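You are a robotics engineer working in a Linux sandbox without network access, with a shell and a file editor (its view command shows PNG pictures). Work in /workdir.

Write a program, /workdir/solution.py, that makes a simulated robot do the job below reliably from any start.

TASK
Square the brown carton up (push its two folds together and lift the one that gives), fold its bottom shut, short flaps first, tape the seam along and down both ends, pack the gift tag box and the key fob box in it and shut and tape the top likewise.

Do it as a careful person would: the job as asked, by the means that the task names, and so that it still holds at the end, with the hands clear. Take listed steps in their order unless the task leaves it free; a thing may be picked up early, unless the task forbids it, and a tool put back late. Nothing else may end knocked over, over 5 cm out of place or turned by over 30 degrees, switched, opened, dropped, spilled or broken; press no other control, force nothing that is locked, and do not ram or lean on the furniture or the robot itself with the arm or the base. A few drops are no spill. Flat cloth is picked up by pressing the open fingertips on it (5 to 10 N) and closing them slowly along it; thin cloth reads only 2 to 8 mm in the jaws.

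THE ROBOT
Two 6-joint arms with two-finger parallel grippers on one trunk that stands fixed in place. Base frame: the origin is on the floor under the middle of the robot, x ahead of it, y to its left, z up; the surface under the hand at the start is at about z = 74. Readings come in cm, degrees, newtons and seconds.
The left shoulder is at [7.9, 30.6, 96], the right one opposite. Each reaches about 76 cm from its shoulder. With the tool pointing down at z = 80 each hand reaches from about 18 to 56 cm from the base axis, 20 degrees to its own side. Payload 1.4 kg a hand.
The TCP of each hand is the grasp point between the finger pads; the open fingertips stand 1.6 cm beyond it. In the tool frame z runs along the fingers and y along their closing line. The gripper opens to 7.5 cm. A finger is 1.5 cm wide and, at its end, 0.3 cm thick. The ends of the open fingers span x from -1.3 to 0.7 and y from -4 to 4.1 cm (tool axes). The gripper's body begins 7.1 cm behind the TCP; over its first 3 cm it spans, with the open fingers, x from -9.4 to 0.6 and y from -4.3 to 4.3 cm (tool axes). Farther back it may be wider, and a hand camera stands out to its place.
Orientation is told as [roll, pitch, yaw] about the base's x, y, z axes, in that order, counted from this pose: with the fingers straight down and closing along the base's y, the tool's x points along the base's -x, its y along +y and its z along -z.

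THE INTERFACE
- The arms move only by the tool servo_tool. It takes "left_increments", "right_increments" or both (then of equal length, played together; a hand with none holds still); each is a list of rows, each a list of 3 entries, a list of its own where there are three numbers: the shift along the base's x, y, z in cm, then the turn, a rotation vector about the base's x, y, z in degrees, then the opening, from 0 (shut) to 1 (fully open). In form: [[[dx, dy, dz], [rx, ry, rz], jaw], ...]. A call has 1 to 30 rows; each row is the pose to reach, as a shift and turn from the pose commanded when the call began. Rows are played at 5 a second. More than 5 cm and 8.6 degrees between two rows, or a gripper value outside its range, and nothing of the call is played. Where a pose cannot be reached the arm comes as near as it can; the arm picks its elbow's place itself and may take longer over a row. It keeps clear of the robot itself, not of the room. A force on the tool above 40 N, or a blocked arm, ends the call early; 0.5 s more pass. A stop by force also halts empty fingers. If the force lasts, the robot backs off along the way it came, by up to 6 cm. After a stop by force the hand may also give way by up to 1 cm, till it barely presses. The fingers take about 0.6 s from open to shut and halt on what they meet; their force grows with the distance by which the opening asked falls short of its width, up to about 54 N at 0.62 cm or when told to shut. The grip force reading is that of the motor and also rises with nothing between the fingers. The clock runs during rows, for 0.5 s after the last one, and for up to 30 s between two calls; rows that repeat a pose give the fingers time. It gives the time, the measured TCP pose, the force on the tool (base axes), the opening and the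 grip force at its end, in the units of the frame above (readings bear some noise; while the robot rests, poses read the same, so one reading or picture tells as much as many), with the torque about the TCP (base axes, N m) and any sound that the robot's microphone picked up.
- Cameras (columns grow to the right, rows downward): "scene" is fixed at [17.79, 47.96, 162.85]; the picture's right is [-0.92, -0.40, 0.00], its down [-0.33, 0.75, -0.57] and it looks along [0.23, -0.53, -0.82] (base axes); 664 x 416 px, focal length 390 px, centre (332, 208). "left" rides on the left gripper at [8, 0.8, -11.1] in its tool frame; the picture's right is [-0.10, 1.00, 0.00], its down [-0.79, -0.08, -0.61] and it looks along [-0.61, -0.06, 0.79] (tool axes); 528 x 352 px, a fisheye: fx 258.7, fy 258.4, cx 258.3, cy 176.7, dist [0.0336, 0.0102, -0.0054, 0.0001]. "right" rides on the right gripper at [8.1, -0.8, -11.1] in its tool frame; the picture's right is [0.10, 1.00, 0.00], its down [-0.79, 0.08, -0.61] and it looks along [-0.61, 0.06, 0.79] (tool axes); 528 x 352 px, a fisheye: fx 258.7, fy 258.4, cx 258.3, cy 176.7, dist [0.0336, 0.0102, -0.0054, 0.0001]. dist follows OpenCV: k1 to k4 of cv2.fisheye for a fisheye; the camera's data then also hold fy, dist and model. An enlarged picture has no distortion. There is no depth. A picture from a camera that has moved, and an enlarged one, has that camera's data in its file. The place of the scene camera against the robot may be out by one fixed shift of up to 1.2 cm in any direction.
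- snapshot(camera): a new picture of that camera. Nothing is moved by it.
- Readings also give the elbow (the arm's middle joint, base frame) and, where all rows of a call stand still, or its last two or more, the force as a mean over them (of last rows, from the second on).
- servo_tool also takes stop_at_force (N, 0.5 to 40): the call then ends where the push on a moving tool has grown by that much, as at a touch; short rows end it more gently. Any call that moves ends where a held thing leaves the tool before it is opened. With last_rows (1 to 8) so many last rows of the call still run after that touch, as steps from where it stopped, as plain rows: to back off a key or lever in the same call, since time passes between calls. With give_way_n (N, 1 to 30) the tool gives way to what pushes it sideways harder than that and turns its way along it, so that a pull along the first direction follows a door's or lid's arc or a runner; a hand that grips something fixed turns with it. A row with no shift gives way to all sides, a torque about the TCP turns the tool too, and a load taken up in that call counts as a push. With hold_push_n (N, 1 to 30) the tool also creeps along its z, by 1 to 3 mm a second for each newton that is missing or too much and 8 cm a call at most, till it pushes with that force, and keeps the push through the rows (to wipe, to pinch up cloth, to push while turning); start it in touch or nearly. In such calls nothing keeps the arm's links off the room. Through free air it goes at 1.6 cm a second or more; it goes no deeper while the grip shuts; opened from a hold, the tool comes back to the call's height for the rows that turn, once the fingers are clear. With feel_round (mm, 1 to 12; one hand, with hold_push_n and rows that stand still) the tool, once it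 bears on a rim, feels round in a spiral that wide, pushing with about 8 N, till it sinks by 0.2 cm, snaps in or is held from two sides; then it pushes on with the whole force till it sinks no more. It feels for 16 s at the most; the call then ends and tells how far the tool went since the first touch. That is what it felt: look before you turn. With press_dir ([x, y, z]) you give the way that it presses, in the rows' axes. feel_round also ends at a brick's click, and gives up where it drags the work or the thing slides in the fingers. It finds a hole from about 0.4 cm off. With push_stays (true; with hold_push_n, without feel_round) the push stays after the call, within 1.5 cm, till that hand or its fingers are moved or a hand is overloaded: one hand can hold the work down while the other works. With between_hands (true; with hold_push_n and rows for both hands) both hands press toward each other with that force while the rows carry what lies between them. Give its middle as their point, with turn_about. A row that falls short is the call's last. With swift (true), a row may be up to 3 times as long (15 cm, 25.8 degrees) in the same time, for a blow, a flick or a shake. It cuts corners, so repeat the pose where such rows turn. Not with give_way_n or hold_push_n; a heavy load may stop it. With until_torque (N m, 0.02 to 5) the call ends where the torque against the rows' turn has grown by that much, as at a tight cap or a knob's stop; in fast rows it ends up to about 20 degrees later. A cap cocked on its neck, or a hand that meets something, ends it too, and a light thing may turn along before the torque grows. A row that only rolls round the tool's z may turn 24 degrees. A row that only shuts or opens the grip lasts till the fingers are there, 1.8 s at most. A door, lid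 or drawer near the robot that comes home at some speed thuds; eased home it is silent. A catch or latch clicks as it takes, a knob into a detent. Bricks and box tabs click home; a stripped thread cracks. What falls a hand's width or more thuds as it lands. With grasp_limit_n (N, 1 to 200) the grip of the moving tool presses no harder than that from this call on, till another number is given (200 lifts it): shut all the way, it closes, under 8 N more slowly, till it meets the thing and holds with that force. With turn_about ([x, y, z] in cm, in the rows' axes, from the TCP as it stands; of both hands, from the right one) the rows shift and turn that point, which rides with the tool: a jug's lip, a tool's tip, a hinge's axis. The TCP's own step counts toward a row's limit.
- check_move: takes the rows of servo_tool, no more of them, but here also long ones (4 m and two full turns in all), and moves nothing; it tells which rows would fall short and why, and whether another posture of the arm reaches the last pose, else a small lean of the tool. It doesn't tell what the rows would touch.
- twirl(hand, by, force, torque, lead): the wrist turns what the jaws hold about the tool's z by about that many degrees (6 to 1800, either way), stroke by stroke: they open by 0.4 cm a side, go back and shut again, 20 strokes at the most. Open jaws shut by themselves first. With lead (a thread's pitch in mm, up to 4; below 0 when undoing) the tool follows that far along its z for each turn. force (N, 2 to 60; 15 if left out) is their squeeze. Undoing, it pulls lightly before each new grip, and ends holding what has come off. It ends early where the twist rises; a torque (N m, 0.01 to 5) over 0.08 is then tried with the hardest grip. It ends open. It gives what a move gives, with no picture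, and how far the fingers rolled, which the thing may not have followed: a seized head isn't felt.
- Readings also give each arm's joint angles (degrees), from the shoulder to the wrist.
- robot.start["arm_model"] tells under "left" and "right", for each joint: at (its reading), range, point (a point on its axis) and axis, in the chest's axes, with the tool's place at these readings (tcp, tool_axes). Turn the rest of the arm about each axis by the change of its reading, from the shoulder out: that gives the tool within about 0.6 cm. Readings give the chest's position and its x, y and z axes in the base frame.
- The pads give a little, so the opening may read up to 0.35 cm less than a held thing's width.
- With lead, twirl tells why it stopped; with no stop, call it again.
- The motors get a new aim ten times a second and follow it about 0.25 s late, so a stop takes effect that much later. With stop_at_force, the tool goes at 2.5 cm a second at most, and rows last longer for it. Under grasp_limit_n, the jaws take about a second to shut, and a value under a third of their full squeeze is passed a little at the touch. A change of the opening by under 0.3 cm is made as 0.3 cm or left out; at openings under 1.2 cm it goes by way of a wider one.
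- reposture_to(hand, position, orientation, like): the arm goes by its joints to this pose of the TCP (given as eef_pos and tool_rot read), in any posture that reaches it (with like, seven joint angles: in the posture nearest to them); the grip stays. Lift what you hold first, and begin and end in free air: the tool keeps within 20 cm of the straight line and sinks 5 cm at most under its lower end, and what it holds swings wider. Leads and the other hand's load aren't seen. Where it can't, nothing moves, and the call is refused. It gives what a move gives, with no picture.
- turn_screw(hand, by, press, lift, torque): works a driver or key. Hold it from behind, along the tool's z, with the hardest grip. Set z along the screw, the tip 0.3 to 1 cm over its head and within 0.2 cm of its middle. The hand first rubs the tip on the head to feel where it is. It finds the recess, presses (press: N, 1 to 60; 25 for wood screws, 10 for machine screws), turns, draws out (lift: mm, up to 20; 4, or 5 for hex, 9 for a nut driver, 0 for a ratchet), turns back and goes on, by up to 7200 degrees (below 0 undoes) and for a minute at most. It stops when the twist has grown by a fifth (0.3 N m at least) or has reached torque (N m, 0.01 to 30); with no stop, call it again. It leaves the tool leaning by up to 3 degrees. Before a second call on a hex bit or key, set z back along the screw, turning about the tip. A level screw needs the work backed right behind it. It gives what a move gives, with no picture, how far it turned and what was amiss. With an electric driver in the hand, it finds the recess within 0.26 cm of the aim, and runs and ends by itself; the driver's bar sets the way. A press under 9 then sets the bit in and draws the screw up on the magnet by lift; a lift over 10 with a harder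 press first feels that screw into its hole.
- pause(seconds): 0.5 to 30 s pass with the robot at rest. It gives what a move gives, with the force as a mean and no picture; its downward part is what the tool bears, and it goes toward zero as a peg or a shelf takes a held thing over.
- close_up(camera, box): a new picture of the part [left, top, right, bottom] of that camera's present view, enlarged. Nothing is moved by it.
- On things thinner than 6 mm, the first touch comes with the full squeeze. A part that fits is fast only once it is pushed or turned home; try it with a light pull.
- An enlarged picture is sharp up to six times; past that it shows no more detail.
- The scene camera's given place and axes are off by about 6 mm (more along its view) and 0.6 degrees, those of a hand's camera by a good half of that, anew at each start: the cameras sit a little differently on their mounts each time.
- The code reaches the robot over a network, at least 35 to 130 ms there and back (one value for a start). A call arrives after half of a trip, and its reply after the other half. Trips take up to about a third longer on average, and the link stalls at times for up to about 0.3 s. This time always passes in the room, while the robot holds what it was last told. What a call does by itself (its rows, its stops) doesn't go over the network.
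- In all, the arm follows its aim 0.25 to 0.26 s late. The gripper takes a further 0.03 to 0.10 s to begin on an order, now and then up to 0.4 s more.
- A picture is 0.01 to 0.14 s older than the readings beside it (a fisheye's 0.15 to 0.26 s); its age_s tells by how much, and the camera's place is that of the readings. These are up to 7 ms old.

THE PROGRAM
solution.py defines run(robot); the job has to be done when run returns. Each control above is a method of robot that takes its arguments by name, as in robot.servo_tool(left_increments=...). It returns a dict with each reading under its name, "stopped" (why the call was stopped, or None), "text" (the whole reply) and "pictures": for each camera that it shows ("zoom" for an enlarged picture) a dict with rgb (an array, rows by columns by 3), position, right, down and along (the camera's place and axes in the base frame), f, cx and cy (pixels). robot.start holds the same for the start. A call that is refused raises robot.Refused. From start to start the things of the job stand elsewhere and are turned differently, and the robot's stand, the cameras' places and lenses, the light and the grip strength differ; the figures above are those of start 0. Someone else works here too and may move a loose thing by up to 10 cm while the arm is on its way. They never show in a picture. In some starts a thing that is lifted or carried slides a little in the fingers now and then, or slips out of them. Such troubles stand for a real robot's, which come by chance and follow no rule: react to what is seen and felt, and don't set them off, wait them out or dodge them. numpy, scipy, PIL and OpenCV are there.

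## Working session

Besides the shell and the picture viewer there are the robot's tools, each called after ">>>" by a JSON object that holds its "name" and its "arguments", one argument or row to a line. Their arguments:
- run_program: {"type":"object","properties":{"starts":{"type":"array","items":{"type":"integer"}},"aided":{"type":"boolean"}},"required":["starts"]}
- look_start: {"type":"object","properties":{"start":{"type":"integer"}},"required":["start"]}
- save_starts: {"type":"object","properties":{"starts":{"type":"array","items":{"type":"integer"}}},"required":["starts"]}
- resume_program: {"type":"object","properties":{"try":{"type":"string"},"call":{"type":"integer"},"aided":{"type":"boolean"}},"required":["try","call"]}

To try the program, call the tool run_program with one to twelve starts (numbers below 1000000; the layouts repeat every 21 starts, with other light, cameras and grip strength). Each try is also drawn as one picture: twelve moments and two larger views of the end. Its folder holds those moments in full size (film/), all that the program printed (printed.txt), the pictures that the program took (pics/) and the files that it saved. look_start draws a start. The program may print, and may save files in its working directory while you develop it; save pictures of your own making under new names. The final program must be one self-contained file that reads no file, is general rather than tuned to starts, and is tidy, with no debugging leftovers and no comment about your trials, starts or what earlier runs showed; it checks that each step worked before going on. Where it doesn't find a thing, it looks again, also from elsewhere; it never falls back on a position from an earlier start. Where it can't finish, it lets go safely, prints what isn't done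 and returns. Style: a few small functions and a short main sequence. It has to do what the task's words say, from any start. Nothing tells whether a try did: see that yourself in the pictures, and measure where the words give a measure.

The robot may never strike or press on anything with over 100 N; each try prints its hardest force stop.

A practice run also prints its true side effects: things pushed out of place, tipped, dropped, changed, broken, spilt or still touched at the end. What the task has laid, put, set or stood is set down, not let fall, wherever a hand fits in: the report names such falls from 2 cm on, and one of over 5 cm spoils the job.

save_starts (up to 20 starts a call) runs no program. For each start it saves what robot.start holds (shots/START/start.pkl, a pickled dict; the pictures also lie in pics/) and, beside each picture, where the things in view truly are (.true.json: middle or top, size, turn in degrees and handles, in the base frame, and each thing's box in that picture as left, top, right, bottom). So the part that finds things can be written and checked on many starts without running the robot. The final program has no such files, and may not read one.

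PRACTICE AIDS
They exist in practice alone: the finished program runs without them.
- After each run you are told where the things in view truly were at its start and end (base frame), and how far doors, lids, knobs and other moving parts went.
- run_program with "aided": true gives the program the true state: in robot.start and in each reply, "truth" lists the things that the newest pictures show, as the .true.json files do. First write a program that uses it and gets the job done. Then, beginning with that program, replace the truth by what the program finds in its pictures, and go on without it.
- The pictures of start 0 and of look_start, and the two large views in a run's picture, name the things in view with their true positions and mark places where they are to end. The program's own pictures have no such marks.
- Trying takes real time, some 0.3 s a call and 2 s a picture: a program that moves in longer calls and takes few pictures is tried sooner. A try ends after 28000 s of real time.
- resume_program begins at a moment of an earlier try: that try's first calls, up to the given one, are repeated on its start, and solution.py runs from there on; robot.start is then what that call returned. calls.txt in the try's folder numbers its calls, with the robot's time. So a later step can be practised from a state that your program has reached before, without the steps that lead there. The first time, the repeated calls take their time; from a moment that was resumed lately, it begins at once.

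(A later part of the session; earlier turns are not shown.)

```bash
cd /workdir && cat src/geo.py
```

```text
def hand_points(jaw=0.0):
    """Surface points of the gripper in the tool frame: (fingers, rest)."""
    zs, xs, ys = [1.6, -0.8, -2, -3.4, -4.7, -5.6, -6.6], [-0.7, -2.8, -3.8, -5, -7, -9.5, -9.5], [.25, .6, 1, 1.6, 2.2, 2.6, 2.6]
    fing = []
    for z in np.arange(1.6, -6.7, -0.5):
        x0, t = np.interp(-z, -np.array(zs), xs), np.interp(-z, -np.array(zs), ys)
        for x in np.linspace(x0, 0.65, int((0.65 - x0) / 0.6) + 2):
            for y in (0, t):
                fing += [(x, s * (3.75 * jaw + y), z) for s in (-1, 1)]
    rest = [(x, y, z) for x in np.linspace(-9.5, .6, 15) for y in np.linspace(-4.3, 4.3, 13) for z in (-7, -8.2, -9.4) if abs(y) > 4 or x < -9 or x > .5 or z == -7]
    rest += [(-4.4 + r * np.cos(a), r * np.sin(a), z) for a in np.arange(0, 6.28, .3) for z in np.arange(-10, -22.1, -.8) for r in [2.9 if z > -15 else 3.6]]
    rest += [(x, 0, -12.5) for x in np.arange(-1, 8, .5)] + [(8.5 + a, b, -12.5 + c) for a, c in ((1.6, 0), (-1.6, 0), (0, 1.6), (0, -1.6), (.8, .8), (.8, -.8)) for b in (-1.9, 0, 1.9)]
    return np.array(fing), np.array(rest)


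T = 0.35


def carton_panels(c, A, theta=90, flaps=None):
    """c: front wall's middle; A: columns u (along the front wall), w (toward the top), n (into the carton). Boxes (name, centre, axes, half)."""
    flaps = flaps or {}
    u, w, n = A.T
    t = np.radians(theta)
    s = u * np.cos(t) + n * np.sin(t)
    L = c - 11 * u + n * T / 2
    out = []
    for name, a, e, ln, hh, inward in (("F", L, u, 22, 5.05, n), ("R", L + 22 * u, s, 15, 4.7, np.cross(s, w)), ("B", L + 15 * s, u, 22, 5.05, -n), ("L", L, s, 15, 4.7, -np.cross(s, w))):
        mid = a + e * ln / 2 - inward * T / 2
        out.append((name, mid, np.column_stack([e, w, inward]), vec(ln / 2, hh, T / 2)))
        for end, sg in (("B", -1), ("T", 1)):
            f = np.radians(flaps.get(name + end + "F", 0))
            dd = sg * w * np.cos(f) + inward * np.sin(f)
            out.append((name + end + "F", mid + sg * w * hh + dd * 3.8, np.column_stack([e, dd, np.cross(e, dd)]), vec(ln / 2 - .3, 3.8, T / 2)))
    return out


def box_dist(P, box):
    q = np.abs((P - box[1]) @ box[2]) - box[3]


def clearance(p, R, jaw, boxes, skip_tip=1.0):
    fing, rest = hand_points(jaw)
    out = {}
    for part, P in (("fing", fing[fing[:, 2] < 1.6 - skip_tip]), ("body", rest)):
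        P = P @ R.T + p
        dd = [(round(float(box_dist(P, b).min()), 1), b[0]) for b in boxes] + [(round(float(P[:, 2].min() - 74), 1), "table")]
        out[part] = min(dd)
    return out


def frame_from_truth(d):
    """Front wall's middle and axes from whichever truth entries are in view."""
    t = d.truth
    C = t["brown carton"]
    return np.array(C["centre"]), C


def squeeze_pose(h, mid, Q, phi, gap=0.0, F=0.0, jaw=0.8, ang=28, cone0=30):
    """Q: frame with y to the left along the squeeze."""
    s = 1 if h == "left" else -1
    a = np.radians(ang)
    R = Q @ rot(Y, phi + cone0) @ tool_axes(vec(np.sin(a), -s * np.cos(a), 0), x=vec(np.cos(a), s * np.sin(a), 0))
    y = Q[:, 1] * s
    tip = mid + y * (11.35 + gap)
    return (*loaded(h, tip - R @ vec(-0.6, 0, 1.6), R, [(tip, y * F)]), jaw)


NAMES = {"F": "brown carton", "R": "brown carton right wall", "B": "brown carton back wall", "L": "brown carton left wall"}
for _s, _n in (("F", "front"), ("R", "right"), ("B", "back"), ("L", "left")):
    NAMES[_s + "BF"], NAMES[_s + "TF"] = f"brown carton {_n} bottom flap", f"brown carton {_n} top flap"


def true_carton(d, show=True):
    """Middle of the tube, axes (u, w, n), shear angle and flap angles from the newest truth."""
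    S = d.seen
    now = lambda k: S[NAMES[k]]["now"]
    th = [now(k) if k != "B" else 180 - now(k) for k in "LRB" if NAMES[k] in S]
    theta = th[0] if th else d.mem.get("theta", 90)
    d.mem["theta"] = theta
    flaps = {k: now(k) for k in NAMES if len(k) == 3 and NAMES[k] in S}
    B = carton_panels(np.zeros(3), np.eye(3), theta, flaps)
    mid = np.mean([b[1] for b in B if len(b[0]) == 1], 0)
    M = np.array([b[1] - mid for b in B if NAMES[b[0]] in S]); P = np.array([S[NAMES[b[0]]]["centre"] for b in B if NAMES[b[0]] in S])
    A = Rot.align_vectors(P - P.mean(0), M - M.mean(0))[0].as_matrix()
    c = P.mean(0) - A @ M.mean(0)
    if show:
        print(f"   [{d.n}] carton", c.round(1), "u", A[:, 0], "w", A[:, 1], "th", theta, {k: v for k, v in flaps.items() if abs(v) > 2}, "res", np.abs(M @ A.T + c - P).max().round(2), len(P))
    return c, A, theta, flaps


def square_up(d):
    t = d.truth["brown carton inside"]; u = rot(Z, t["yaw"]) @ X; v = np.cross(Z, u)
    c = np.array(t["top"]) + v * 4.45; c[2] = 74.3
    TL = TR = 35
    base = rot(Z, t["yaw"] + 90) @ aim(0, 0)
    RL, RR = rot(v, -TL) @ base, rot(v, TR) @ base
    L = c - u * 11.0; H = c + u * 11.0
    d.path({"left": [tip_cmd("left", L - u * 1.5 + Z * 14, RL, jaw=0), tip_cmd("left", L - u * 1.5 + Z * 1.5, RL)],
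            "right": [tip_cmd("right", H + u * 15.5 + Z * 6, RR, jaw=0), tip_cmd("right", H + u * 16.5 + Z * 1.5, RR)]})
    d.path({"left": [tip_cmd("left", L - u * 1.5, RL), tip_cmd("left", L - u * 1.5, RL, [0, 0, -5])],
            "right": [tip_cmd("right", H + u * 16.5, RR), tip_cmd("right", H + u * 16.5, RR, [0, 0, -5])]}, step=0.5); tips(d, "table")
    L[2], H[2] = tip_now(d, "left")[0][2], tip_now(d, "right")[0][2] + 0.75
    d.path({"left": [tip_cmd("left", L - u * 1.5 + Z * .4, RL)], "right": [tip_cmd("right", H + u * 16.5 + Z * .4, RR)]}, step=0.5)
    off = settle(d, {"left": (L - u * 1 + Z * 0.05, RL), "right": (H + u * 16, RR)})
    d.path({"left": [tip_cmd("left", L + u * 0.6 + off["left"], RL, -Z)], "right": [tip_cmd("right", H + u * 14.4 + off["right"], RR)]}, step=0.3); tips(d, f"in")
    L, H = tip_now(d, "left")[0], tip_now(d, "right")[0] - u * 15
    def way(t, F, tl=TL, tr=TR, r=15):
        a = np.radians(t)
        p = H + u * (r * np.cos(a)) + Z * r * np.sin(a)
        n = unit(p - L)
        return tip_cmd("left", L, rot(v, -tl) @ base, n * F - Z * 2), tip_cmd("right", p, rot(v, tr) @ base, -n * F)
    def at(*ws):
        ws = [way(*w) for w in ws]
        d.path({"left": [w[0] for w in ws], "right": [w[1] for w in ws]}, step=0.7, turn=4); tips(d, "arc")
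        print(angles(d).get("LW"))
        return angles(d).get("LW")
    at((0, 6))
    for F in (15, 20, 26):
        if at((5, F)) > 3.5: break
    else:
        raise SystemExit
    at((8, F * .8), (12, 8, TL, TR - 4), (18, 6, TL, TR - 8), (30, 5, TL, 20), (45, 4, TL, 15), (60, 3, TL, 10), (75, 3, 40, 10), (90, 3, 45, 10))
    at(*[(t, 0, 58, 10, 14.3) for t in (90, 100, 110, 120, 130, 137)])
    at(*[(t, 0, 58, 10, 14.3) for t in (130, 120, 110, 100, 90, 80, 70)])
    d.path({"left": [(d.cmd["left"][0] - u * 3 + Z * 1, None), (d.cmd["left"][0] - u * 3 + Z * 8, None)], "right": [(d.cmd["right"][0] + u * 2, None), (d.cmd["right"][0] + u * 3, None)]})


def drag(d, goal):
    C = d.truth["brown carton"]
    c = np.array(C["centre"]); u = rot(Z, C["yaw"]) @ X
    R = aim(0, 5)
    m = c + u * 7.5; m[2] = 75.3
    d.path({"right": [tip_cmd("right", m + Z * 12, R, jaw=1), tip_cmd("right", m + Z * 1.5, R)]})
    d.path({"right": [tip_cmd("right", m, R), tip_cmd("right", m, R, [0, 0, -6])]}, step=0.5)
    m2 = m + vec(*goal, c[2]) - c
    d.path({"right": [tip_cmd("right", m2, R, unit(m2 - m) * 2.5 - Z * 6)]}, step=1); tips(d, "dragged", ["right"])
    m2 = tip_now(d, "right")[0]
    d.path({"right": [tip_cmd("right", m2, R), tip_cmd("right", m2 + Z * 6, R), tip_cmd("right", m2 + Z * 8 - Y * 15, R)]}, step=1)
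    d.snap(); print(body(d))


def shift_box(d, name, az, tilt, goal, az2, h="left"):
    b = np.array(d.truth[name]["centre"]) + Z * 1.0
    g = vec(*goal, b[2])
    R, R2 = aim(az, tilt), aim(az2, tilt)
    tpath(d, {h: [(b + Z * 10, R, 1), (b, R, 1)]})
    d.go(h, jaw=0, hold=4, grasp_limit_n=12)
    tpath(d, {h: [(b + Z * 1.5, R), (g + Z * 1.5, R2), (g + Z * .1, R2)]})
    d.go(h, jaw=1, hold=4, grasp_limit_n=200)
    tpath(d, {h: [(g + Z * 8 - X * 3, R2)]})


def gun_lying(point, yaw, lift=0.0):
    G = rot(Z, yaw)
    return vec(point[0], point[1], 76.9 + lift) + G @ ROLLER, G


def take_gun(d, point, yaw, beta, flip, gx=3.0):
    d.mem["grasp"] = (vec(gx, 0, -0.5), rot(Y, -beta) @ DOWN @ rot(Z, 180 * flip))
    p, R = gun_tool(*gun_lying(point, yaw), d.mem["grasp"])
    glide(d, {"right": (*to_read("right", p + Z * 9, R), .7)})
    tgo(d, "right", p, R, step=1)
    d.go("right", jaw=0, hold=4, tag="gun")


def lay_gun(d, point, yaw):
    d.path({"right": [gun_cmd(d, *gun_lying(point, yaw, .3))]}, step=.7)
    p, R = gun_tool(*gun_lying(point, yaw), d.mem["grasp"])
    tgo(d, "right", p, R, step=.7); d.go("right", jaw=.7, hold=4)
    tgo(d, "right", p + Z * 9, R)


def yaw_carton(d, c, yaw0, c2, yaw1, up=10.3):
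    """Left hand pinches the long flap on the side given by yaw0 (az of its outward normal)."""
    def hand(c, yaw, back=0):
        R = aim(yaw - 90, 50)
        return c + rot(Z, yaw) @ vec(7.7, 7.8, up) - R[:, 2] * back, R
    glide(d, {"left": (*to_read("left", *hand(c, yaw0, 7)), .45)}); tgo(d, "left", *hand(c, yaw0), step=1)
    d.go("left", jaw=0, hold=4)
    tpath(d, {"left": [hand(c + (c2 - c) * t + Z * 1.2, yaw0 + (yaw1 - yaw0) * t) for t in np.linspace(0, 1, 7)] + [hand(c2, yaw1)]}, step=1.2, turn=5)
    d.go("left", jaw=.45, hold=4); tgo(d, "left", *hand(c2, yaw1, 6))


class Frame:
    """Carton frame: U along the seam (pull direction), V = Z x U, origin on the seam at the long flaps' hinge height."""
    def __init__(s, c, az):
        s.az, s.o = az, np.array(c) + Z * 5.05
        s.U = rot(Z, az) @ X; s.V = np.cross(Z, s.U)
    def __call__(s, u, v, z):
        return s.o + s.U * u + s.V * v + Z * z
    def of(s, p):
        e = np.array(p) - s.o
        return vec(e @ s.U, e @ s.V, e[2])


def true_frame(d, near=150):
    c, A, th, fl = true_carton(d)
    az = np.degrees(np.arctan2(A[1, 0], A[0, 0]))
    return Frame(c, near + (az - near + 90) % 180 - 90)


def rel_tips(d, C, tag, hands=("left", "right")):
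    print(f"[{d.n}] {tag}", *[f"{h[0]} {C.of(tip_now(d, h)[0]).round(1)} F {C.of(C.o + tip_now(d, h)[2]).round(0)}" for h in hands], d.r["stopped"] or "", "".join(l for l in d.r["text"].split("\n") if "sound" in l or "hear" in l))


def short_flaps(d, c, deep=(168, 168), wait=15):
    S = {"left": 1, "right": -1}
    def at(f, r, tilt, load=1):
        out = {}
        for (h, s), top in zip(S.items(), deep):
            g = min(f, top); a = np.radians(g)
            F = load * (0.35 * (0.4 * g + 7.8) / r + (g > 85)) * (g > 0)
            out[h] = tip_cmd(h, c + Y*s*(11 - r*np.sin(a) + .35*np.cos(a)) + Z*(4.7 + r*np.cos(a) + .35*np.sin(a)), aim(-90*s, tilt), -F*(Y*s*np.cos(a) + Z*np.sin(a)), 0)
        return out
    def run(*ws):
        ws = [at(*w) for w in ws]
        d.path({h: [w[h] for w in ws] for h in S}, step=1); tips(d, "short"); true_carton(d)
    glide(d, at(-40, 7, 55))
    run((0, 6, 55), (20, 6, 55), (40, 6, 50), (60, 5.5, 45), (90, 5.5, 32))
    run((110, 5.5, 26), (135, 5.5, 20), (150, 6, 15), (168, 6.3, 11))
    d.call("pause", seconds=wait); true_carton(d)
    run((150, 6, 15, .8), (135, 5.5, 20, .6), (110, 5.5, 26, .3), (85, 5.5, 32, 0), (50, 6, 35, 0))


def long_flaps(d, C):
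    RL = aim(C.az + 180, 52)
    def left(u, v, z, gap, push=(0,0,0)):
        return tip_cmd("left", C(u, v, z), RL, push, gap / 7.5)
    def load(f, r):
        return 0.52 * (0.4 * f + 7.8) / r * (f > 0)
    def right(f, r, tilt, u=4, extra=0):
        a = np.radians(f)
        return tip_cmd("right", C(u, 7.5 - r*np.sin(a) + .35*np.cos(a), r*np.cos(a) + .35*np.sin(a)), aim(C.az - 90, tilt), -(load(f, r) + extra)*(C.V*np.cos(a) + Z*np.sin(a)), 0)
    glide(d, {"left": left(11, -6, 8, 4.2), "right": right(-35, 7, 70)})
    d.path({"left": [left(7, -5.8, 3, 4.2), left(7, -5.8, -.3, 4.2, -Z*2)]}, step=1); rel_tips(d, C, "held"); true_carton(d)
    for f, tilt in ((0, 74), (15, 72), (30, 68), (45, 62), (60, 56), (75, 50), (90, 45)):
        d.path({"right": [right(f, 6, tilt)], "left": [left(7, -5.8, -.3, 4.2, -Z*2 + C.V * load(f, 6) * np.cos(np.radians(f)))]}, step=.7); rel_tips(d, C, f"f {f}"); true_carton(d)
    d.path({"right": [right(90, 6, 45, extra=4)]}, step=.7); rel_tips(d, C, "pin"); true_carton(d)
    C = true_frame(d)
    def left2(f, r, gap, extra=0, u=7):
        a = np.radians(f)
        return left(u, -7.5 + r*np.sin(a) - .35*np.cos(a) + gap/2, r*np.cos(a) + .35*np.sin(a), gap, load(f, r)*(C.V*np.cos(a) - Z*np.sin(a)) - Z*extra)
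    d.path({"left": [left2(-5, 6, 4.2)], "right": [right(90, 5.5, 45, u=-4, extra=2)]}, step=.7); rel_tips(d, C, "up"); true_carton(d)
    d.path({"right": [right(90, 5.5, 45, u=-4, extra=8)]}, step=.7)
    for f in (15, 30, 45, 60, 75, 90):
        d.path({"left": [left2(f, 5.6, 4.2)]}, step=.7); rel_tips(d, C, f"f {f}"); true_carton(d)
    d.path({"left": [left2(90, 5.4, 4.2, 12)]}, step=.7); rel_tips(d, C, "both"); true_carton(d)
    d.path({"right": [right(90, 5.5, 45, u=-4, extra=-4), right(40, 9, 45, u=-4, extra=-1.4)]}, step=1); rel_tips(d, C, "free"); true_carton(d)


class Track:
    """Moves fingertips under load: the feed-forward is the model force plus part of its last error."""
    def __init__(s, d):
        s.d, s.extra = d, {"left": np.zeros(3), "right": np.zeros(3)}
    def __call__(s, goals, gain=0.7, cap=4, **kw):
        d = s.d
        d.path({h: [tip_cmd(h, g[0], g[1], g[2] + s.extra[h], g[3])] for h, g in goals.items()}, **{"step": .7, **kw})
        for h, g in goals.items():
            e = -tip_now(d, h)[2] - g[2] - s.extra[h]
            if len(g) > 4: e = e - g[4] * (e @ g[4]); s.extra[h] -= g[4] * (s.extra[h] @ g[4])
            x = s.extra[h] + gain * e
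            s.extra[h] = x * min(1, cap / (np.linalg.norm(x) + 1e-9))


def long_flaps(d, C):
    go = Track(d)
    RL = aim(C.az + 180, 52)
    def left(u, v, z, gap, push=(0,0,0)):
        return C(u, v, z), RL, np.array(push, float), gap / 7.5
    def load(f, r):
        return max(0, min(2.7 * f, 33 + .14 * f)) / r
    def right(f, r, tilt, u=4, extra=0):
        a = np.radians(f)
        return C(u, 7.5 - r*np.sin(a) + .35*np.cos(a), r*np.cos(a) + .35*np.sin(a)), aim(C.az - 90, tilt), -(load(f, r) + extra)*(C.V*np.cos(a) + Z*np.sin(a)), 0
    glide(d, {"left": tip_cmd("left", *left(11, -6, 8, 4.2)), "right": tip_cmd("right", *right(-35, 7, 70))})
    d.path({"left": [tip_cmd("left", *left(7, -5.8, 3, 4.2)), tip_cmd("left", *left(7, -5.8, -.3, 4.2))], "right": [tip_cmd("right", *right(f, 6.4, 74)) for f in (-20, -2)]}, step=1); rel_tips(d, C, "held"); true_carton(d)
    for f, tilt in ((7, 74), (15, 72), (22, 70), (32, 68), (45, 62), (60, 56), (75, 50), (88, 45)):
        r = np.interp(f, [15, 60], [6.4, 5.8])
        go({"right": right(f, r, tilt), "left": left(7, -5.8, -.3, 4.2, -Z*1 + C.V * load(f, r) * np.cos(np.radians(f)))}); rel_tips(d, C, f"f {f}"); true_carton(d)
    go({"right": (*right(90, 5.8, 45, extra=3), Z)}); rel_tips(d, C, "pin"); true_carton(d)
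    C = true_frame(d)
    def left2(f, r, gap, extra=0, u=7):
        a = np.radians(f)
        return left(u, -7.5 + r*np.sin(a) - .35*np.cos(a) + gap/2, r*np.cos(a) + .35*np.sin(a), gap, load(f, r)*(C.V*np.cos(a) - Z*np.sin(a)) - Z*extra)
    go = Track(d)
    d.path({"left": [tip_cmd("left", *left2(-3, 6.4, 4.2))], "right": [tip_cmd("right", *right(90, 5.8, 45, u=-3, extra=1))]}, step=.7); rel_tips(d, C, "up"); true_carton(d)
    for f in (0, 7, 15, 22, 32, 45, 60, 75, 88):
        r = np.interp(f, [15, 60], [6.4, 5.6])
        p, R, F, jaw = right(90, 5.8, 45, u=-3, extra=8)
        go({"left": left2(f, r, 4.2), "right": (p, R, F - C.V * .6 * load(f, r) * np.cos(np.radians(f)), jaw, Z)}, cap=3); rel_tips(d, C, f"f {f}"); true_carton(d)
    d.path({"left": [tip_cmd("left", *left2(90, 5.4, 4.2, 12))]}, step=.7); rel_tips(d, C, "both"); true_carton(d)
    d.path({"right": [tip_cmd("right", *right(90, 5.8, 45, u=-3, extra=-7.8)), tip_cmd("right", *right(40, 9, 45, u=-3, extra=-4.3))]}, step=1); rel_tips(d, C, "free"); true_carton(d)


def flap_grip(C, side, f, tilt=70, back=0, r=5.3, deep=2.6, lift=0):
    """Left hand pinching the long flap on that side (-1: A, +1: B) at its +U end."""
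    Q = rot(C.U, side * f)
    R = Q @ aim(C.az + 180, tilt)
    tip = C(0, side * 7.5, lift) + Q @ (C.U * (10.7 - deep) + C.V * side * .17 + Z * r)
    return tip - R @ vec(0, 0, 1.6 + back), R


def roll_flap(d, C, side, fs, jaw=0):
    ways = []
    for f in fs:
        p, R = flap_grip(C, side, f)
        q = ik("left", p, R); assert margin("left", p, R) > 2, (f, q)
        ways.append((*to_read("left", p, R), jaw))
    d.path({"left": ways}, step=1, turn=6)
    p, R = to_true("left", d.p["left"], d.R["left"]); p0, R0 = flap_grip(C, side, fs[-1])
    print(f"[{d.n}] roll {fs[-1]} err", C.of(C.o + p - p0).round(1), C.of(C.o + rotvec(R @ R0.T)).round(1), "gap", d.r["left_finger_gap"], d.r["left_grip_force"]); true_carton(d)


def long_flaps(d, C):
    go = Track(d)
    def left(u, v, z, gap, push=(0,0,0), lean=0):
        return C(u, v, z), rot(C.U, -lean) @ aim(C.az + 180, 52), np.array(push, float), gap / 7.5
    def load(f, r):
        return max(0, min(3.4 * f, 44 + .1 * f)) / r
    def right(f, r, tilt, u=5, extra=0, dv=0):
        a = np.radians(f)
        return C(u, dv + 7.5 - r*np.sin(a) + .35*np.cos(a), r*np.cos(a) + .35*np.sin(a)), aim(C.az - 90, tilt), -(load(f, r) + extra)*(C.V*np.cos(a) + Z*np.sin(a)), 0
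    at = lambda h: C.of(tip_now(d, h)[0])
    glide(d, {"left": tip_cmd("left", *left(11, -6, 8, 4.2)), "right": tip_cmd("right", *right(-35, 8, 70))})
    d.path({"left": [tip_cmd("left", *left(7, -5.8, 3, 4.2)), tip_cmd("left", *left(7, -5.8, -.3, 4.2, lean=5))], "right": [tip_cmd("right", *right(f, 7, 76)) for f in (-20, -2)]}, step=1); rel_tips(d, C, "held"); true_carton(d)
    for f, tilt in ((10, 76), (20, 76), (32, 72), (45, 64), (60, 56), (75, 50), (88, 45)):
        r = np.interp(f, [20, 60], [7, 6])
        for k in range(4):
            g = right(f, r, tilt)
            go({"right": g, "left": left(7, -5.8, -.3, 4.2, -Z*1 + C.V * load(f, r) * np.cos(np.radians(f)), lean=5)}, gain=.9, cap=6); rel_tips(d, C, f"f {f}"); true_carton(d)
            if f > 70 or (at("right")[1] - C.of(g[0])[1]) - (at("left")[1] + 5.8) < .6: break
    go({"right": (*right(90, 5.8, 45, extra=3), Z)}); rel_tips(d, C, "pin"); true_carton(d)
    C = true_frame(d)
    def left2(f, r, gap, extra=0, u=7):
        a = np.radians(f)
        return left(u, -7.5 + r*np.sin(a) - .35*np.cos(a) + gap/2, r*np.cos(a) + .35*np.sin(a), gap, load(f, r)*(C.V*np.cos(a) - Z*np.sin(a)) - Z*extra)
    go = Track(d)
    d.path({"left": [tip_cmd("left", *left2(-3, 6.4, 4.2))], "right": [tip_cmd("right", *right(90, 5.8, 45, u=-2, extra=1))]}, step=.7); rel_tips(d, C, "up"); true_carton(d)
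    for f in (0, 10, 20, 32, 45, 60, 75, 88):
        r = np.interp(f, [15, 60], [6.4, 5.6])
        p, R, F, jaw = right(90, 5.8, 45, u=-2, extra=10)
        go({"left": left2(f, r, 4.2), "right": (p, R, F - C.V * .6 * load(f, r) * np.cos(np.radians(f)), jaw, Z)}, cap=3); rel_tips(d, C, f"f {f}"); true_carton(d)
    d.path({"left": [tip_cmd("left", *left2(90, 5.4, 4.2, 12))]}, step=.7); rel_tips(d, C, "both"); true_carton(d)
    d.path({"right": [tip_cmd("right", *right(90, 5.8, 45, u=-2, extra=-9)), tip_cmd("right", *right(40, 9, 45, u=-2, extra=-5.3))]}, step=1); rel_tips(d, C, "free"); true_carton(d)


def gun_points():
    P = [(x, y, z) for x in np.arange(-6, 7.1, 1) for y in (-1.1, 1.1) for z in (-1.7, 1.7)]
    P += [(13.05 + 5.45 * np.cos(a), 2.5 + 5.45 * np.sin(a), z) for a in np.arange(0, 6.28, .25) for z in (-2.6, 0, 2.6)]
    P += [(23.55 + 1.2 * np.cos(a), -3.35 + 1.2 * np.sin(a), z) for a in np.arange(0, 6.28, .6) for z in (-2.9, 0, 2.9)]
    P += [(22.35, -.85, z) for z in (-2.6, 0, 2.6)] + [(x, y, -2.9) for x in np.arange(6, 24) for y in (-2, 2 if x < 18 else -4)]
    return np.array(P)


def hold_cmd(C, u, z, gap, push=(0, 0, 0), tilt=None, v=0):
    tilt = tilt or np.interp(z, [1, 9], [20, 36])
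    return tip_cmd("left", C(u, v, z), aim(C.az + 180, tilt), push, gap / 7.5)


def shut_long(d, C, u=8, F=18):
    glide(d, {"left": hold_cmd(C, u + 1, 9.5, 7.5)})
    d.path({"left": [hold_cmd(C, u, 5.6, 7.5)]}, step=1); rel_tips(d, C, "on", ["left"]); true_carton(d)
    d.path({"left": [hold_cmd(C, u, z, g, -Z * f) for z, g, f in ((4.5, 6, 4), (3, 4.5, 9), (1.5, 3.5, 14), (.4, 3, F))]}, step=.6); rel_tips(d, C, "shut", ["left"]); true_carton(d)


def gun_at(d, C, u, z, alpha, push=(0, 0, 0), v=0):
    return (*gun_cmd(d, C(u, v, z), gun_axes(C.U, alpha), push), 0)


def gun_rel(d, C, tag):
    roller, G, F = gun_now(d)
    print(f"[{d.n}] {tag} roller", C.of(roller).round(1), "alpha", round(np.degrees(np.arctan2(-G[2, 0], G[2, 1])), 1), "axis", C.of(C.o + G[:, 2]).round(2), "F", C.of(C.o + F).round(1), "left", C.of(tip_now(d, "left")[0]).round(1), d.r["stopped"] or "",
          [l for l in d.r["text"].split("\n") if "sound" in l or "hear" in l] or "")


def swing(d, goal, bump=9, h="right"):
    q0, q1 = ik(h, *d.cmd[h]), ik(h, goal[0], goal[1])
    ways = []
    for t in np.linspace(0, 1, 9)[1:]:
        p, R, _ = fk(h, q0 + (q1 - q0) * t)
        ways.append((p + Z * bump * np.sin(np.pi * t), R, None))
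    d.path({h: ways}, step=2.5, turn=7)


def seg(a, b, n=8):
    return a + (b - a) * np.linspace(0, 1, n)[:, None]


_HP = np.vstack(hand_points(0.4))[::5]


def arm_points(h, p, R):
    P = fk(h, ik(h, p, R))[2]
    L = np.vstack([seg(P[0], P[1]), seg(P[1], P[2]), seg(P[2], P[3], 3)])
    return np.vstack([_HP @ R.T + p, L]), np.r_[np.zeros(len(_HP)), np.full(len(L), 3.5)]


def apart(A, B):
    from scipy.spatial.distance import cdist
    return (cdist(A[0], B[0]) - A[1][:, None] - B[1][None]).min()


def stand_gap(A):
    P, r = A
    col = np.hypot(P[:, 0] + 5.5, P[:, 1]) - 3.5 - r
    plate = box_dist(P, ("", vec(0, 0, 80), np.eye(3), vec(15, 42, 9))) - r
    return min(col.min(), plate[r == 0].min())


def clamp(mid, half, cone, ang, gap=0.0, F=0.0, jaw=0.6):
    out = {}
    for h, s in (("left", 1), ("right", -1)):
        a = np.radians(ang)
        R = rot(Y, cone) @ tool_axes(vec(np.sin(a), -s * np.cos(a), 0), x=vec(np.cos(a), s * np.sin(a), 0))
        tip = mid + Y * s * (half + gap)
        out[h] = (*loaded(h, tip - R @ vec(-0.6 if ang < 30 else .6, 0, 1.6), R, [(tip, Y * s * F)]), jaw)
    return out


def both(d, ws, **kw):
    return d.path({h: [w[h] for w in ws] for h in ws[0]}, **kw)


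def quarter(d, mid, half, corner, x1, cone0, sign, F=6, ang=13):
    """corner: (x, z) from mid of the lowest edge to clear, z below and x on the side that goes down."""
    both(d, [clamp(mid, half, cone0, ang, gap=.8)], step=1)
    both(d, [clamp(mid, half, cone0, ang, F=F)], step=.7); tips(d, "grip")
    for part in ((0, 15, 30, 45), (60, 75, 90)):
        ws = []
        for phi in part:
            p = vec(mid[0] + (x1 - mid[0]) * phi / 90, 0, 74.9 + corner[0] * np.sin(np.radians(phi)) + corner[1] * np.cos(np.radians(phi)))
            ws.append(clamp(p, half, cone0 + sign * phi, ang, F=F))
        both(d, ws, step=.8, turn=4); tips(d, f"phi {phi}"); true_carton(d)
    p[2] -= .95
    both(d, [clamp(p, half, cone0 + sign * 90, ang, F=F)], step=.5)
    both(d, [clamp(p, half, cone0 + sign * 90, ang, gap=1.2)], step=.7); tips(d, "off"); true_carton(d)
    return p


def turn_carton(d, C, c1, az, tilt=45, deep=8, lift=.6):
    g = lambda F, **k: flap_grip(F, -1, 0, tilt=tilt, deep=deep, **{"r": 5, **k})
    glide(d, {"left": (*to_read("left", *g(C, r=10.5)), .5)})
    tgo(d, "left", *g(C), step=1); d.go("left", jaw=0, hold=4)
    c0 = C.o - Z * 5.05; c1 = vec(*c1, c0[2])
    Cs = [Frame(c0 + (c1 - c0) * t, C.az + (az - C.az) * t) for t in np.linspace(0, 1, 7)]
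    tpath(d, {"left": [g(F, lift=lift) for F in Cs] + [g(Cs[-1])]}, step=1.2, turn=5)
    d.go("left", jaw=.5, hold=4); tgo(d, "left", *g(Cs[-1], r=11))


def pack(d, C, name, size, off, t, dv, ways, stage=vec(44, 25, 0), F=28):
    b = np.array(d.truth[name]["centre"]); az = (d.truth[name]["yaw"] + 180) % 180 - 90
    wide = min(1, (size[0] + 2) / 7.5)
    R = aim(az, 40); p = b + Z * 1 - rot(Z, az) @ X * 1.5
    glide(d, {"left": (vec(50, 27, 99), aim(-20, 40), 1)})
    glide(d, {"left": (*to_read("left", p + Z * 8 - X * 3, R), 1)})
    tgo(d, "left", p, R, step=1.2); d.go("left", jaw=0, hold=4, grasp_limit_n=F, tag="box")
    R = aim(0, 40); p2 = stage + Z * p[2] - X * 1.5
    tpath(d, {"left": [(p + Z * 1.5, aim(az, 40)), (p2 + Z * 1.5, R)]}, step=1.5); tips(d, "held", ["left"]); print(d.r["left_force"], qerr(d, "left"))
    tgo(d, "left", p2, R, step=.7); d.go("left", jaw=wide, hold=3); print(qerr(d, "left"))
    p = stage + Z * (74.1 + size[2]) - X * off
    tgo(d, "left", p, aim(0, t), step=1); d.go("left", jaw=0, hold=4, tag="regrasp"); d.tell(name)
    def pose(u, zb, psi, t2):
        Q = rot(C.V, psi) @ rot(C.U, -t2)
        b = C(u, dv, 0); b[2] = 74 + zb
        return b + Q @ (Z * (size[2] + .1) + C.V * off), Q @ aim(C.az - 90, t)
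    top = pose(*ways[0])
    tpath(d, {"left": [(p + Z * 3, aim(0, t)), (vec(p[0] - 1, p[1], top[0][2]), top[1]), top]}, step=1.5); d.tell(name)
    for w in ways[1:]:
        tgo(d, "left", *pose(*w), step=.8); tips(d, f"in {w}", ["left"]); d.tell(name); true_carton(d)
    d.go("left", jaw=(size[0] + .8) / 7.5, hold=3, grasp_limit_n=200); d.tell(name)
    tpath(d, {"left": [pose(*w) for w in ways[-2::-1]]}, step=1.2); d.tell(name); true_carton(d)


def pack(d, C, name, size, off, t, dv, ways, stage=vec(42, 26, 0), F=28, W=2.5):
    b = np.array(d.truth[name]["centre"]); az = (d.truth[name]["yaw"] + 180) % 180 - 90
    wide = min(1, (size[0] + 2) / 7.5)
    R = aim(az, 40); p = b + Z * 1 - rot(Z, az) @ X * 1.5
    glide(d, {"left": (vec(50, 27, 102), aim(-20, 40), 1)})
    glide(d, {"left": (*to_read("left", p + Z * 8 - X * 3, R), 1)})
    tgo(d, "left", p, R, step=1.2); d.go("left", jaw=0, hold=4, grasp_limit_n=F)
    R = aim(0, 40); p2 = stage + Z * p[2] - X * 1.5
    tpath(d, {"left": [(p + Z * 2, aim(az, 40)), (p2 + Z * 2, R)]}, step=1.5); tips(d, "held", ["left"])
    tgo(d, "left", p2, R, step=.7); d.go("left", jaw=wide, hold=3)
    p = stage + Z * (74.1 + size[2]) - X * off
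    tgo(d, "left", p, aim(0, t), step=1); d.go("left", jaw=0, hold=4); d.tell(name)
    def pose(u, zb, psi, t2, w=W):
        Q = rot(C.V, psi) @ rot(C.U, -t2)
        b = C(u, dv, 0); b[2] = 74 + zb
        return (*loaded("left", b + Q @ (Z * (size[2] + .1) + C.V * off), Q @ aim(C.az - 90, t), [(b, -Z * w)]), None)
    d.path({"left": [(*to_read("left", p + Z * 3, aim(0, t)), None), pose(20, 12, 0, 6), pose(19, 22, 0, 14), pose(*ways[0])]}, step=1.5); d.tell(name); true_carton(d)
    for w in ways[1:]:
        d.path({"left": [pose(*w)]}, step=.8); tips(d, f"in {w}", ["left"]); d.tell(name); true_carton(d)
    d.path({"left": [pose(*ways[-1], w=0)]}, step=.8); d.tell(name)
    d.go("left", jaw=(size[0] + .8) / 7.5, hold=3, grasp_limit_n=200); d.tell(name)
    d.path({"left": [pose(*w, w=0) for w in ways[-2::-1]]}, step=1.2); d.tell(name); true_carton(d)


def carry(d, C, side, f, c1, az, lift=.3, **k):
    c0 = C.o - Z*5.05; c1 = vec(*c1, c0[2])
    Cs = [Frame(c0 + (c1 - c0) * t, C.az + (az - C.az) * t) for t in np.linspace(0, 1, 5)[1:]]
    tpath(d, {"left": [flap_grip(F, side, f, lift=lift, **k) for F in Cs] + [flap_grip(Cs[-1], side, f, **k)]}, step=1.2, turn=5)
    print("want", c1, Cs[-1].U); true_carton(d)
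    return Cs[-1]


def now_frame(d, c, az):
    C = true_frame(d, az)
    return Frame(vec(*c, C.o[2] - 5.05), az) if type(d.robot).__name__ == "Mock" else C


def short_at(C, h, f, r, tilt, load=1, v=0):
    s = 1 if h == "left" else -1
    a = np.radians(f)
    F = load * (0.35 * (0.4 * f + 7.8) / r + (f > 85)) * (f > 0)
    return tip_cmd(h, C(s*(11 - r*np.sin(a) + .35*np.cos(a)), v, -.35 + r*np.cos(a) + .35*np.sin(a)), aim(C.az - 90 - 90*s, tilt), -F*(C.U*s*np.cos(a) + Z*np.sin(a)), 0)
```

```bash
cd /workdir && cat src/more.py && cat src/dev.py && cat mk.sh pr.sh last.sh && cat fit3.py
```

```text
CAL = {6: {"right": [0.07, -0.53, 0.57, -1.58, 0.18, 1.87], "left": [-0.1, 0.6, 0.2, 1.0, -2.2, -0.9]},
       13: {"right": [-0.7, 0.2, -0.14, 0.4, -1.25, 0.8], "left": [1.4, 1.3, -0.46, 1.7, 2.35, 1.3]}}
SID = 6


def to_read(h, p, R):
    q = ik(h, np.array(p, float), R)
    assert q is not None, ("unreachable", h, p, to_rpy(R))
    assert margin(h, np.array(p, float), R) > 0, ("limit", h, p, q)
    return fk(h, q - CAL[SID][h])[:2]


def to_true(h, p, R):
    return fk(h, ik(h, np.array(p, float), R) + CAL[SID][h])[:2]


def tgo(d, h, p, R, jaw=None, **kw):
    return d.go(h, *to_read(h, p, R), jaw, **kw)


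def tpath(d, ways, **kw):
    return d.path({h: [(*to_read(h, w[0], w[1]), w[2] if len(w) > 2 else None) for w in ws] for h, ws in ways.items()}, **kw)


def touch(d, h, direction=-Z, depth=3.0, step=0.4, lag=0.45):
    for k in range(int(depth / step)):
        d.rel(h, np.array(direction) * step, step=0.2)
        e = (d.cmd[h][0] - d.p[h]) @ direction
        if e > lag:
            break
    return d.p[h].copy()


def look_pose(target, az, elev, dist, h="left"):
    """Tool pose whose camera looks at target from that direction."""
    along = rot(Z, az) @ rot(Y, elev) @ X
    R = aim(az, 90 - elev - 37.6)
    return np.array(target, float) - along * dist - R @ vec(8, 0, -11.1), R


ROLLER = vec(23.55, -3.35, 0)


def gun_axes(u, alpha):
    a = np.radians(alpha)
    xg, yg = -np.cos(a) * u - np.sin(a) * Z, -np.sin(a) * u + np.cos(a) * Z
    return np.column_stack([xg, yg, np.cross(xg, yg)])


def gun_tool(roller, G, grasp):
    gp, gR = grasp
    return np.array(roller, float) + G @ (np.array(gp) - ROLLER), G @ np.array(gR)


def qerr(d, h):
    return ik(h, *d.cmd[h]) - ik(h, d.p[h], d.R[h])


def jac(h, q, point):
    p, R, P = fk(h, q)
    a = rot(Z, q[0]) @ Y
    a5 = -(rot(Z, q[0]) @ rot(Y, q[1] + q[2] - 90 + q[3]) @ Z)
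    axes = [Z, a, a, a, a5, R[:, 2]]
    org = [base_of(h), P[0], P[1], P[2], P[3], P[3]]
    return np.array([np.cross(x, point - o) for x, o in zip(axes, org)]) / 100, np.array(axes)


K = vec(80, 80, 80, 10, 10, 10)
GUN_COM, GUN_W = vec(11, 1.2, 0), 4.3


def loaded(h, p, R, loads):
    """Command pose such that the hand sits at true p, R under the loads [(point, force)]."""
    q = ik(h, np.array(p, float), R)
    assert q is not None, ("unreachable", h, p, to_rpy(R))
    tau = sum(jac(h, q, pt)[0] @ np.array(f, float) for pt, f in loads)
    qc = q - CAL[SID][h] - np.degrees(tau / K)
    assert np.all(qc > LIMITS[:, 0]) and np.all(qc < LIMITS[:, 1]), ("limit", qc)
    return fk(h, qc)[:2]


def gun_cmd(d, roller, G, push=(0, 0, 0)):
    p, R = gun_tool(roller, G, d.mem["grasp"])
    roller = np.array(roller, float)
    return loaded("right", p, R, [(roller + G @ (GUN_COM - ROLLER), -Z * GUN_W), (roller, -np.array(push, float))])


def gun_now(d):
    gp, gR = map(np.array, d.mem["grasp"])
    p, R = to_true("right", d.p["right"], d.R["right"])
    G = R @ gR.T
    roller = p + G @ (ROLLER - gp)
    q = ik("right", p, R)
    tau = -np.radians(qerr(d, "right")) * K - jac("right", q, roller + G @ (GUN_COM - ROLLER))[0] @ (-Z * GUN_W)
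    W = 1 / vec(.5, .6, .5, .08, .08, .06)
    F = np.linalg.lstsq(jac("right", q, roller)[0] * W[:, None], tau * W, rcond=None)[0]
    return roller, G, F


def gun_show(d, tag):
    roller, G, F = gun_now(d)
    print(f"[{d.n}] {tag} roller", roller.round(1), "alpha", round(np.degrees(np.arctan2(-G[2, 0], G[2, 1])), 1), "axis", G[:, 2].round(2), "Fext", F.round(1), d.r["right_finger_gap"], d.r["stopped"] or "",
          [l for l in d.r["text"].split("\n") if "sound" in l or "hear" in l] or "")


TIP = vec(-0.3, 0, 1.6)


OFF = {"left": TIP, "right": TIP}


def tip_cmd(h, tip, R, push=(0, 0, 0), jaw=None):
    return (*loaded(h, np.array(tip, float) - R @ OFF[h], R, [(np.array(tip, float), -np.array(push, float))]), jaw)


def tip_now(d, h):
    p, R = to_true(h, d.p[h], d.R[h])
    tip = p + R @ OFF[h]
    q = ik(h, p, R)
    W = 1 / vec(.5, .6, .5, .08, .08, .06)
    F = np.linalg.lstsq(jac(h, q, tip)[0] * W[:, None], -np.radians(qerr(d, h)) * K * W, rcond=None)[0]
    return tip, R, F


def tips(d, tag, hands=("left", "right")):
    print(f"[{d.n}] {tag}", *[f"{h[0]} {tip_now(d, h)[0].round(1)} F {tip_now(d, h)[2].round(0)}" for h in hands], d.r["stopped"] or "", "".join(l for l in d.r["text"].split("\n") if "sound" in l or "hear" in l))


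def scene_of(d):
    sc = {k: np.array(v) for k, v in d.mem["sc"].items()}; sc["rgb"] = np.zeros((416, 664, 3))
    return sc


def body(d):
    t = d.truth["brown carton"]
    return {k: t[k] for k in ("centre", "yaw", "tilt")}



def settle(d, goals, n=4, tol=0.04):
    """goals: {hand: (tip, R)}; nudges the command until the measured tip is there."""
    off = {h: np.zeros(3) for h in goals}
    for k in range(n):
        d.path({h: [tip_cmd(h, g[0] + off[h], g[1])] for h, g in goals.items()}, step=0.5, hold=1)
        e = {h: g[0] - tip_now(d, h)[0] for h, g in goals.items()}
        if max(abs(x[2]) for x in e.values()) < tol: break
        for h in goals: off[h] += e[h] * 0.9
    return off


def glide(d, goals, **kw):
    """Joint-space move to the command poses {hand: (p, R, jaw)}."""
    ways = {}
    for h, g in goals.items():
        q0, q1 = ik(h, *d.cmd[h]), ik(h, g[0], g[1])
        ways[h] = [(*fk(h, q0 + (q1 - q0) * t)[:2], g[2] if len(g) > 2 else None) for t in np.linspace(0, 1, 7)[1:]]
    return d.path(ways, **{"step": 3, "turn": 8, **kw})


class Dev:
    def __init__(self, robot):
        self.robot = robot
        self.n = 0
        self.take(robot.start)
        self.cmd = {h: (self.p[h].copy(), self.R[h].copy()) for h in ("left", "right")}
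        self.jaw = {h: (1.0 if self.r[h + "_finger_gap"] > 7.3 else 0.0) for h in ("left", "right")}
        self.mem = {}
        self.log = {}
        if "STATE" in globals():
            self.n = STATE["n"]
            self.cmd = {h: (np.array(v[0]), np.array(v[1])) for h, v in STATE["cmd"].items()}
            self.jaw = STATE["jaw"]
            self.mem = STATE["mem"]
            self.truth = {**STATE["truth"], **getattr(self, "truth", {})}

    def save(self):
        import json
        self.log[self.n] = json.loads(json.dumps({"n": self.n, "cmd": self.cmd, "jaw": self.jaw, "mem": self.mem, "truth": getattr(self, "truth", {}),
              "p": self.p, "R": self.R}, default=lambda a: a.tolist()))
        json.dump(self.log, open("state.json", "w"))

    def take(self, r):
        if "left_eef_pos" in r:
            self.r = r
            self.p = {h: np.array(r[h + "_eef_pos"], float) for h in ("left", "right")}
            self.R = {h: from_rpy(r[h + "_tool_rot"]) for h in ("left", "right")}
        if r.get("truth"):
            self.seen = {t["name"]: t for t in r["truth"]}
            self.truth = {**getattr(self, "truth", {}), **self.seen}
        return r

    def call(self, name, **kw):
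        self.n += 1
        r = self.take(getattr(self.robot, name)(**kw))
        self.save()
        return r

    def show(self, tag, hands=("left", "right")):
        for h in hands:
            r = self.r
            print(f"[{self.n}] {tag} {h[0]} p", self.p[h], "rpy", to_rpy(self.R[h]), "err", self.p[h] - self.cmd[h][0], rotvec(self.R[h] @ self.cmd[h][1].T).round(1),
                  "F", r[h + "_force"], "T", r[h + "_ft_torque"], "gap", r[h + "_finger_gap"], r[h + "_grip_force"], r["stopped"] or "")

    def path(self, ways, step=2.0, turn=6.0, tag=None, hold=0, **kw):
        """ways: {hand: [(p, R, jaw), ...]}; all lists equally long."""
        hands = list(ways)
        rows = {h: [] for h in hands}
        cur = {h: (*self.cmd[h], self.jaw[h]) for h in hands}
        for k in range(len(ways[hands[0]])):
            nxt = {}
            for h in hands:
                w = list(ways[h][k]) + [None] * 2
                nxt[h] = tuple(cur[h][i] if w[i] is None else w[i] for i in range(3))
            n = max(max(np.linalg.norm(nxt[h][0] - cur[h][0]) / step, np.linalg.norm(rotvec(nxt[h][1] @ cur[h][1].T)) / turn) for h in hands)
            n = max(1, int(np.ceil(n - 1e-6)))
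            for h in hands:
                w = rotvec(nxt[h][1] @ cur[h][1].T)
                for i in range(1, n + 1):
                    rows[h].append((cur[h][0] + (nxt[h][0] - cur[h][0]) * i / n, from_rotvec(w * i / n) @ cur[h][1], nxt[h][2]))
            cur = nxt
        for h in hands:
            rows[h] += [rows[h][-1]] * hold
        r = None
        while rows[hands[0]]:
            args = {}
            m = 0
            while m < min(30, len(rows[hands[0]])) and all(np.linalg.norm(rotvec(rows[h][m][1] @ self.cmd[h][1].T)) < 170 for h in hands):
                m += 1
            for h in hands:
                p0, R0 = self.cmd[h]
                part, rows[h] = rows[h][:m], rows[h][m:]
                args[h + "_increments"] = [[(p - p0).tolist(), rotvec(R @ R0.T).tolist(), float(j)] for p, R, j in part]
                self.cmd[h], self.jaw[h] = (part[-1][0].copy(), part[-1][1].copy()), part[-1][2]
            r = self.call("servo_tool", **args, **kw)
            if "short" in r["text"].split("truth")[0]:
                print("SHORT", self.n, [l for l in r["text"].split("\n") if "short" in l][:2])
                raise SystemExit
            if r["stopped"]:
                for h in hands:
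                    self.cmd[h] = (self.p[h].copy(), self.R[h].copy())
                self.save()
                break
        if tag:
            self.show(tag, hands)
        return r

    def go(self, h, p=None, R=None, jaw=None, **kw):
        return self.path({h: [(None if p is None else np.array(p, float), R, jaw)]}, **kw)

    def rel(self, h, d, w=None, jaw=None, **kw):
        return self.go(h, self.cmd[h][0] + np.array(d, float), None if w is None else from_rotvec(w) @ self.cmd[h][1], jaw, **kw)

    def snap(self, cam="scene"):
        return self.call("snapshot", camera=cam)["pictures"][cam]

    def zoom(self, cam, box):
        return self.call("close_up", camera=cam, box=[int(b) for b in box])["pictures"]["zoom"]

    def zoom_at(self, pts, cam, name="scene", pad=5):
        px = project(cam, np.array(pts, float))
        lo, hi = px.min(0) - pad, px.max(0) + pad
        H, W = cam["rgb"].shape[:2]
        return self.zoom(name, [max(0, lo[0]), max(0, lo[1]), min(W, hi[0]), min(H, hi[1])])

    def tell(self, *keys):
        for n, t in self.seen.items():
            if not keys or any(k in n for k in keys):
                print("     ", n.replace("brown carton", "C"), {k: v for k, v in t.items() if k in ("centre", "top", "yaw", "tilt", "now", "pivot", "axis", "handles", "foot_top_z") or k not in ("name", "size", "moves", "shut_open", "box")})


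def cube(c, r):
    r = np.ones(3) * r
    return [np.array(c) + r * vec(a, b, d) for a in (-1, 1) for b in (-1, 1) for d in (-1, 1)]


def aim(az, tilt, roll=0.0):
    """Tool tilted from straight down toward azimuth az, then rolled about its own z."""
    return rot(Z, az) @ rot(Y, -tilt) @ DOWN @ rot(Z, roll)


def tcp_for(tip, R):
    return np.array(tip, float) - R @ vec(-0.3, 0, 1.6)


def angles(d):
    return {"".join(w[0] for w in n.split()[2:]).upper(): t["now"] for n, t in sorted(d.seen.items()) if "now" in t}

#!/bin/bash
# mk.sh exp.py [run call]
cd /workdir
cat src/kin.py src/dev.py > solution.py
cat src/more.py src/geo.py >> solution.py
if [ -n "$2" ]; then python3 - "$2" "$3" >> solution.py <<'PY'
import sys,json,glob
f=glob.glob(f'/workdir/runs/{int(sys.argv[1]):03d}_*/**/state.json',recursive=True)[0]
print('STATE =',repr(json.load(open(f))[sys.argv[2]]))
PY
fi
cat "$1" >> solution.py
if [ -n "$2" ]; then python3 dry.py 2>&1 | tail -12; fi
#!/bin/bash
cd /workdir; cat $(ls -d runs/* | tail -1)/printed.txt | sed 's/ u \[[^]]*\] w \[[^]]*\]//; s/ res .*//' | cut -c1-${2:-200} | head -${1:-60}
#!/bin/bash
# last.sh N cols scale : montage of last N pics of the newest run
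cd /workdir; r=$(ls -d runs/* | tail -1); python3 mont.py tmp/m.png ${2:-3} ${3:-1} $(ls $r/pics/*.png | tail -$1)
from fitcam import *
import glob,re
src=open('fit2.py').read(); exec(src[src.index('def flat_edges'):src.index('def fit(')])
def fastrot(k,a):
    c,s=np.cos(np.radians(a)),np.sin(np.radians(a))
    return np.array([[[1,0,0],[0,c,-s],[0,s,c]],[[c,0,s],[0,1,0],[-s,0,c]],[[c,-s,0],[s,c,0],[0,0,1]]][k])
def fk2(hand,q):
    R=fastrot(2,q[0]); p=base_of(hand)+R@vec(2,0,0); P=[p]
    R=R@fastrot(1,q[1]); p=p+R@vec(0,0,26.4); P.append(p)
    R=R@fastrot(1,q[2]-90); p=p+R@vec(24.5,0,6); P.append(p)
    R=R@fastrot(1,q[3]); p=p+R@vec(7.4,0,0); P.append(p)
    R=R@fastrot(2,-q[4])@fastrot(0,q[5])@np.array([[0,0,1],[0,1,0],[-1,0,0.]])
    return p+R@vec(4.4,0,16.63),R,np.array(P)
def grav(h,q):
    p,R,P=fk2(h,q); a=fastrot(2,q[0])@Y
    ms=[(1.47,(P[0]+P[1])/2),(1.0,(P[1]+P[2])/2),(0.47,P[2]),(0.4,P[3]),(0.8,P[3]+R[:,2]*7)]
    return np.array([sum(np.cross(c-P[j],-Z*m*9.8)@a for m,c in ms[j:])/100 for j in range(3)])
def truecam(h,v,x):
    q=v['q']+x[:6]; q[1:4]+=v['g']*x[12:15]
    p,R,_=fk2(h,q); c=dict(v['cam']); Rc=R@from_rotvec(x[9:12])@v['M']
    c['position']=p+R@(v['o']+x[6:9]); c['right'],c['down'],c['along']=Rc.T; c['f']=c['f']*(1+x[15]); c['fy']=c['fy']*(1+x[15])
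    return c,p,R
def search(v,c,pts,nr,w):
    a=project(c,pts); n=project(c,pts+nr*0.1)-a; n/=np.linalg.norm(n,axis=1)[:,None]
    s=np.arange(-w,w+.01,0.2); q=a[:,None]+n[:,None]*s[None,:,None]
    g=lambda im,o:map_coordinates(im,[(q+n[:,None]*o)[...,1]-.5,(q+n[:,None]*o)[...,0]-.5],order=1,cval=np.nan)
    sc=np.nan_to_num((g(v['ch'],-1)-g(v['ch'],1))*(g(v['lum'],7)>60)*(g(v['chn'],-2.5)-g(v['chn'],8)>0.25))
    k=sc.argmax(1); ok=sc.max(1)>10; tg=q[np.arange(len(a)),k]
    return ok,tg,n
out={}
for run,c in (('008_start6',[51.2,-11.2,74.2]),('008_start13',[45.3,-11.9,74.2])):
    pts,nr=flat_edges(c,-90)
    for h in ('right','left'):
        V=[]
        d0=pickle.load(open(f'shots/{run.split("start")[1]}/start.pkl','rb')); c0=d0['pictures'][h]; T0=from_rpy(d0[h+'_tool_rot'])
        M=T0.T@np.column_stack([c0['right'],c0['down'],c0['along']]); o=T0.T@(c0['position']-d0[h+'_eef_pos'])
        for f in sorted(glob.glob(f'runs/{run}/pics/*_{h}.png'))[1:]:
            cam=load(f); Rc=np.column_stack([cam['right'],cam['down'],cam['along']])
            R=Rot.from_matrix(Rc@np.linalg.inv(M)).as_matrix(); p=cam['position']-R@o
            lum=cv2.GaussianBlur(cam['rgb'].astype(np.float32),(0,0),0.6); q=ik(h,p,R)
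            V.append(dict(cam=cam,q=q,g=grav(h,q),M=M,o=o,p=p,R=R,ch=lum[...,0]-lum[...,2],lum=lum[...,0],chn=chroma(cam['rgb'])))
        for name,sig in (('offs',[2]*6+[.3]*3+[.4]*3+[1e-4]*3+[1e-5]),('sag',[2]*6+[.3]*3+[.4]*3+[.3]*3+[.01])):
            x=np.zeros(16)
            for w in (25,15,8,5,3,3):
                S=[search(v,truecam(h,v,x)[0],pts,nr,w) for v in V]
                res=lambda x:np.concatenate([((project(truecam(h,v,x)[0],pts)-tg)*n).sum(1)[ok]*.5 for v,(ok,tg,n) in zip(V,S)]+[x/sig])
                r=least_squares(res,x,loss='soft_l1',f_scale=max(.5,w/8),x_scale=sig,max_nfev=8); x=r.x
            print(run,h,name,'dq',x[:6],'mount',x[6:12],'sag',x[12:15],'f',round(x[15],4),'px',np.percentile(abs(r.fun[:-16])*2,[50,90]))
        print('   tcp errs',' '.join(str((truecam(h,v,x)[1]-v['p']).round(1)) for v in V[::2]))
        out[run,h]=x
pickle.dump(out,open('tmp/cal2.pkl','wb'))
```

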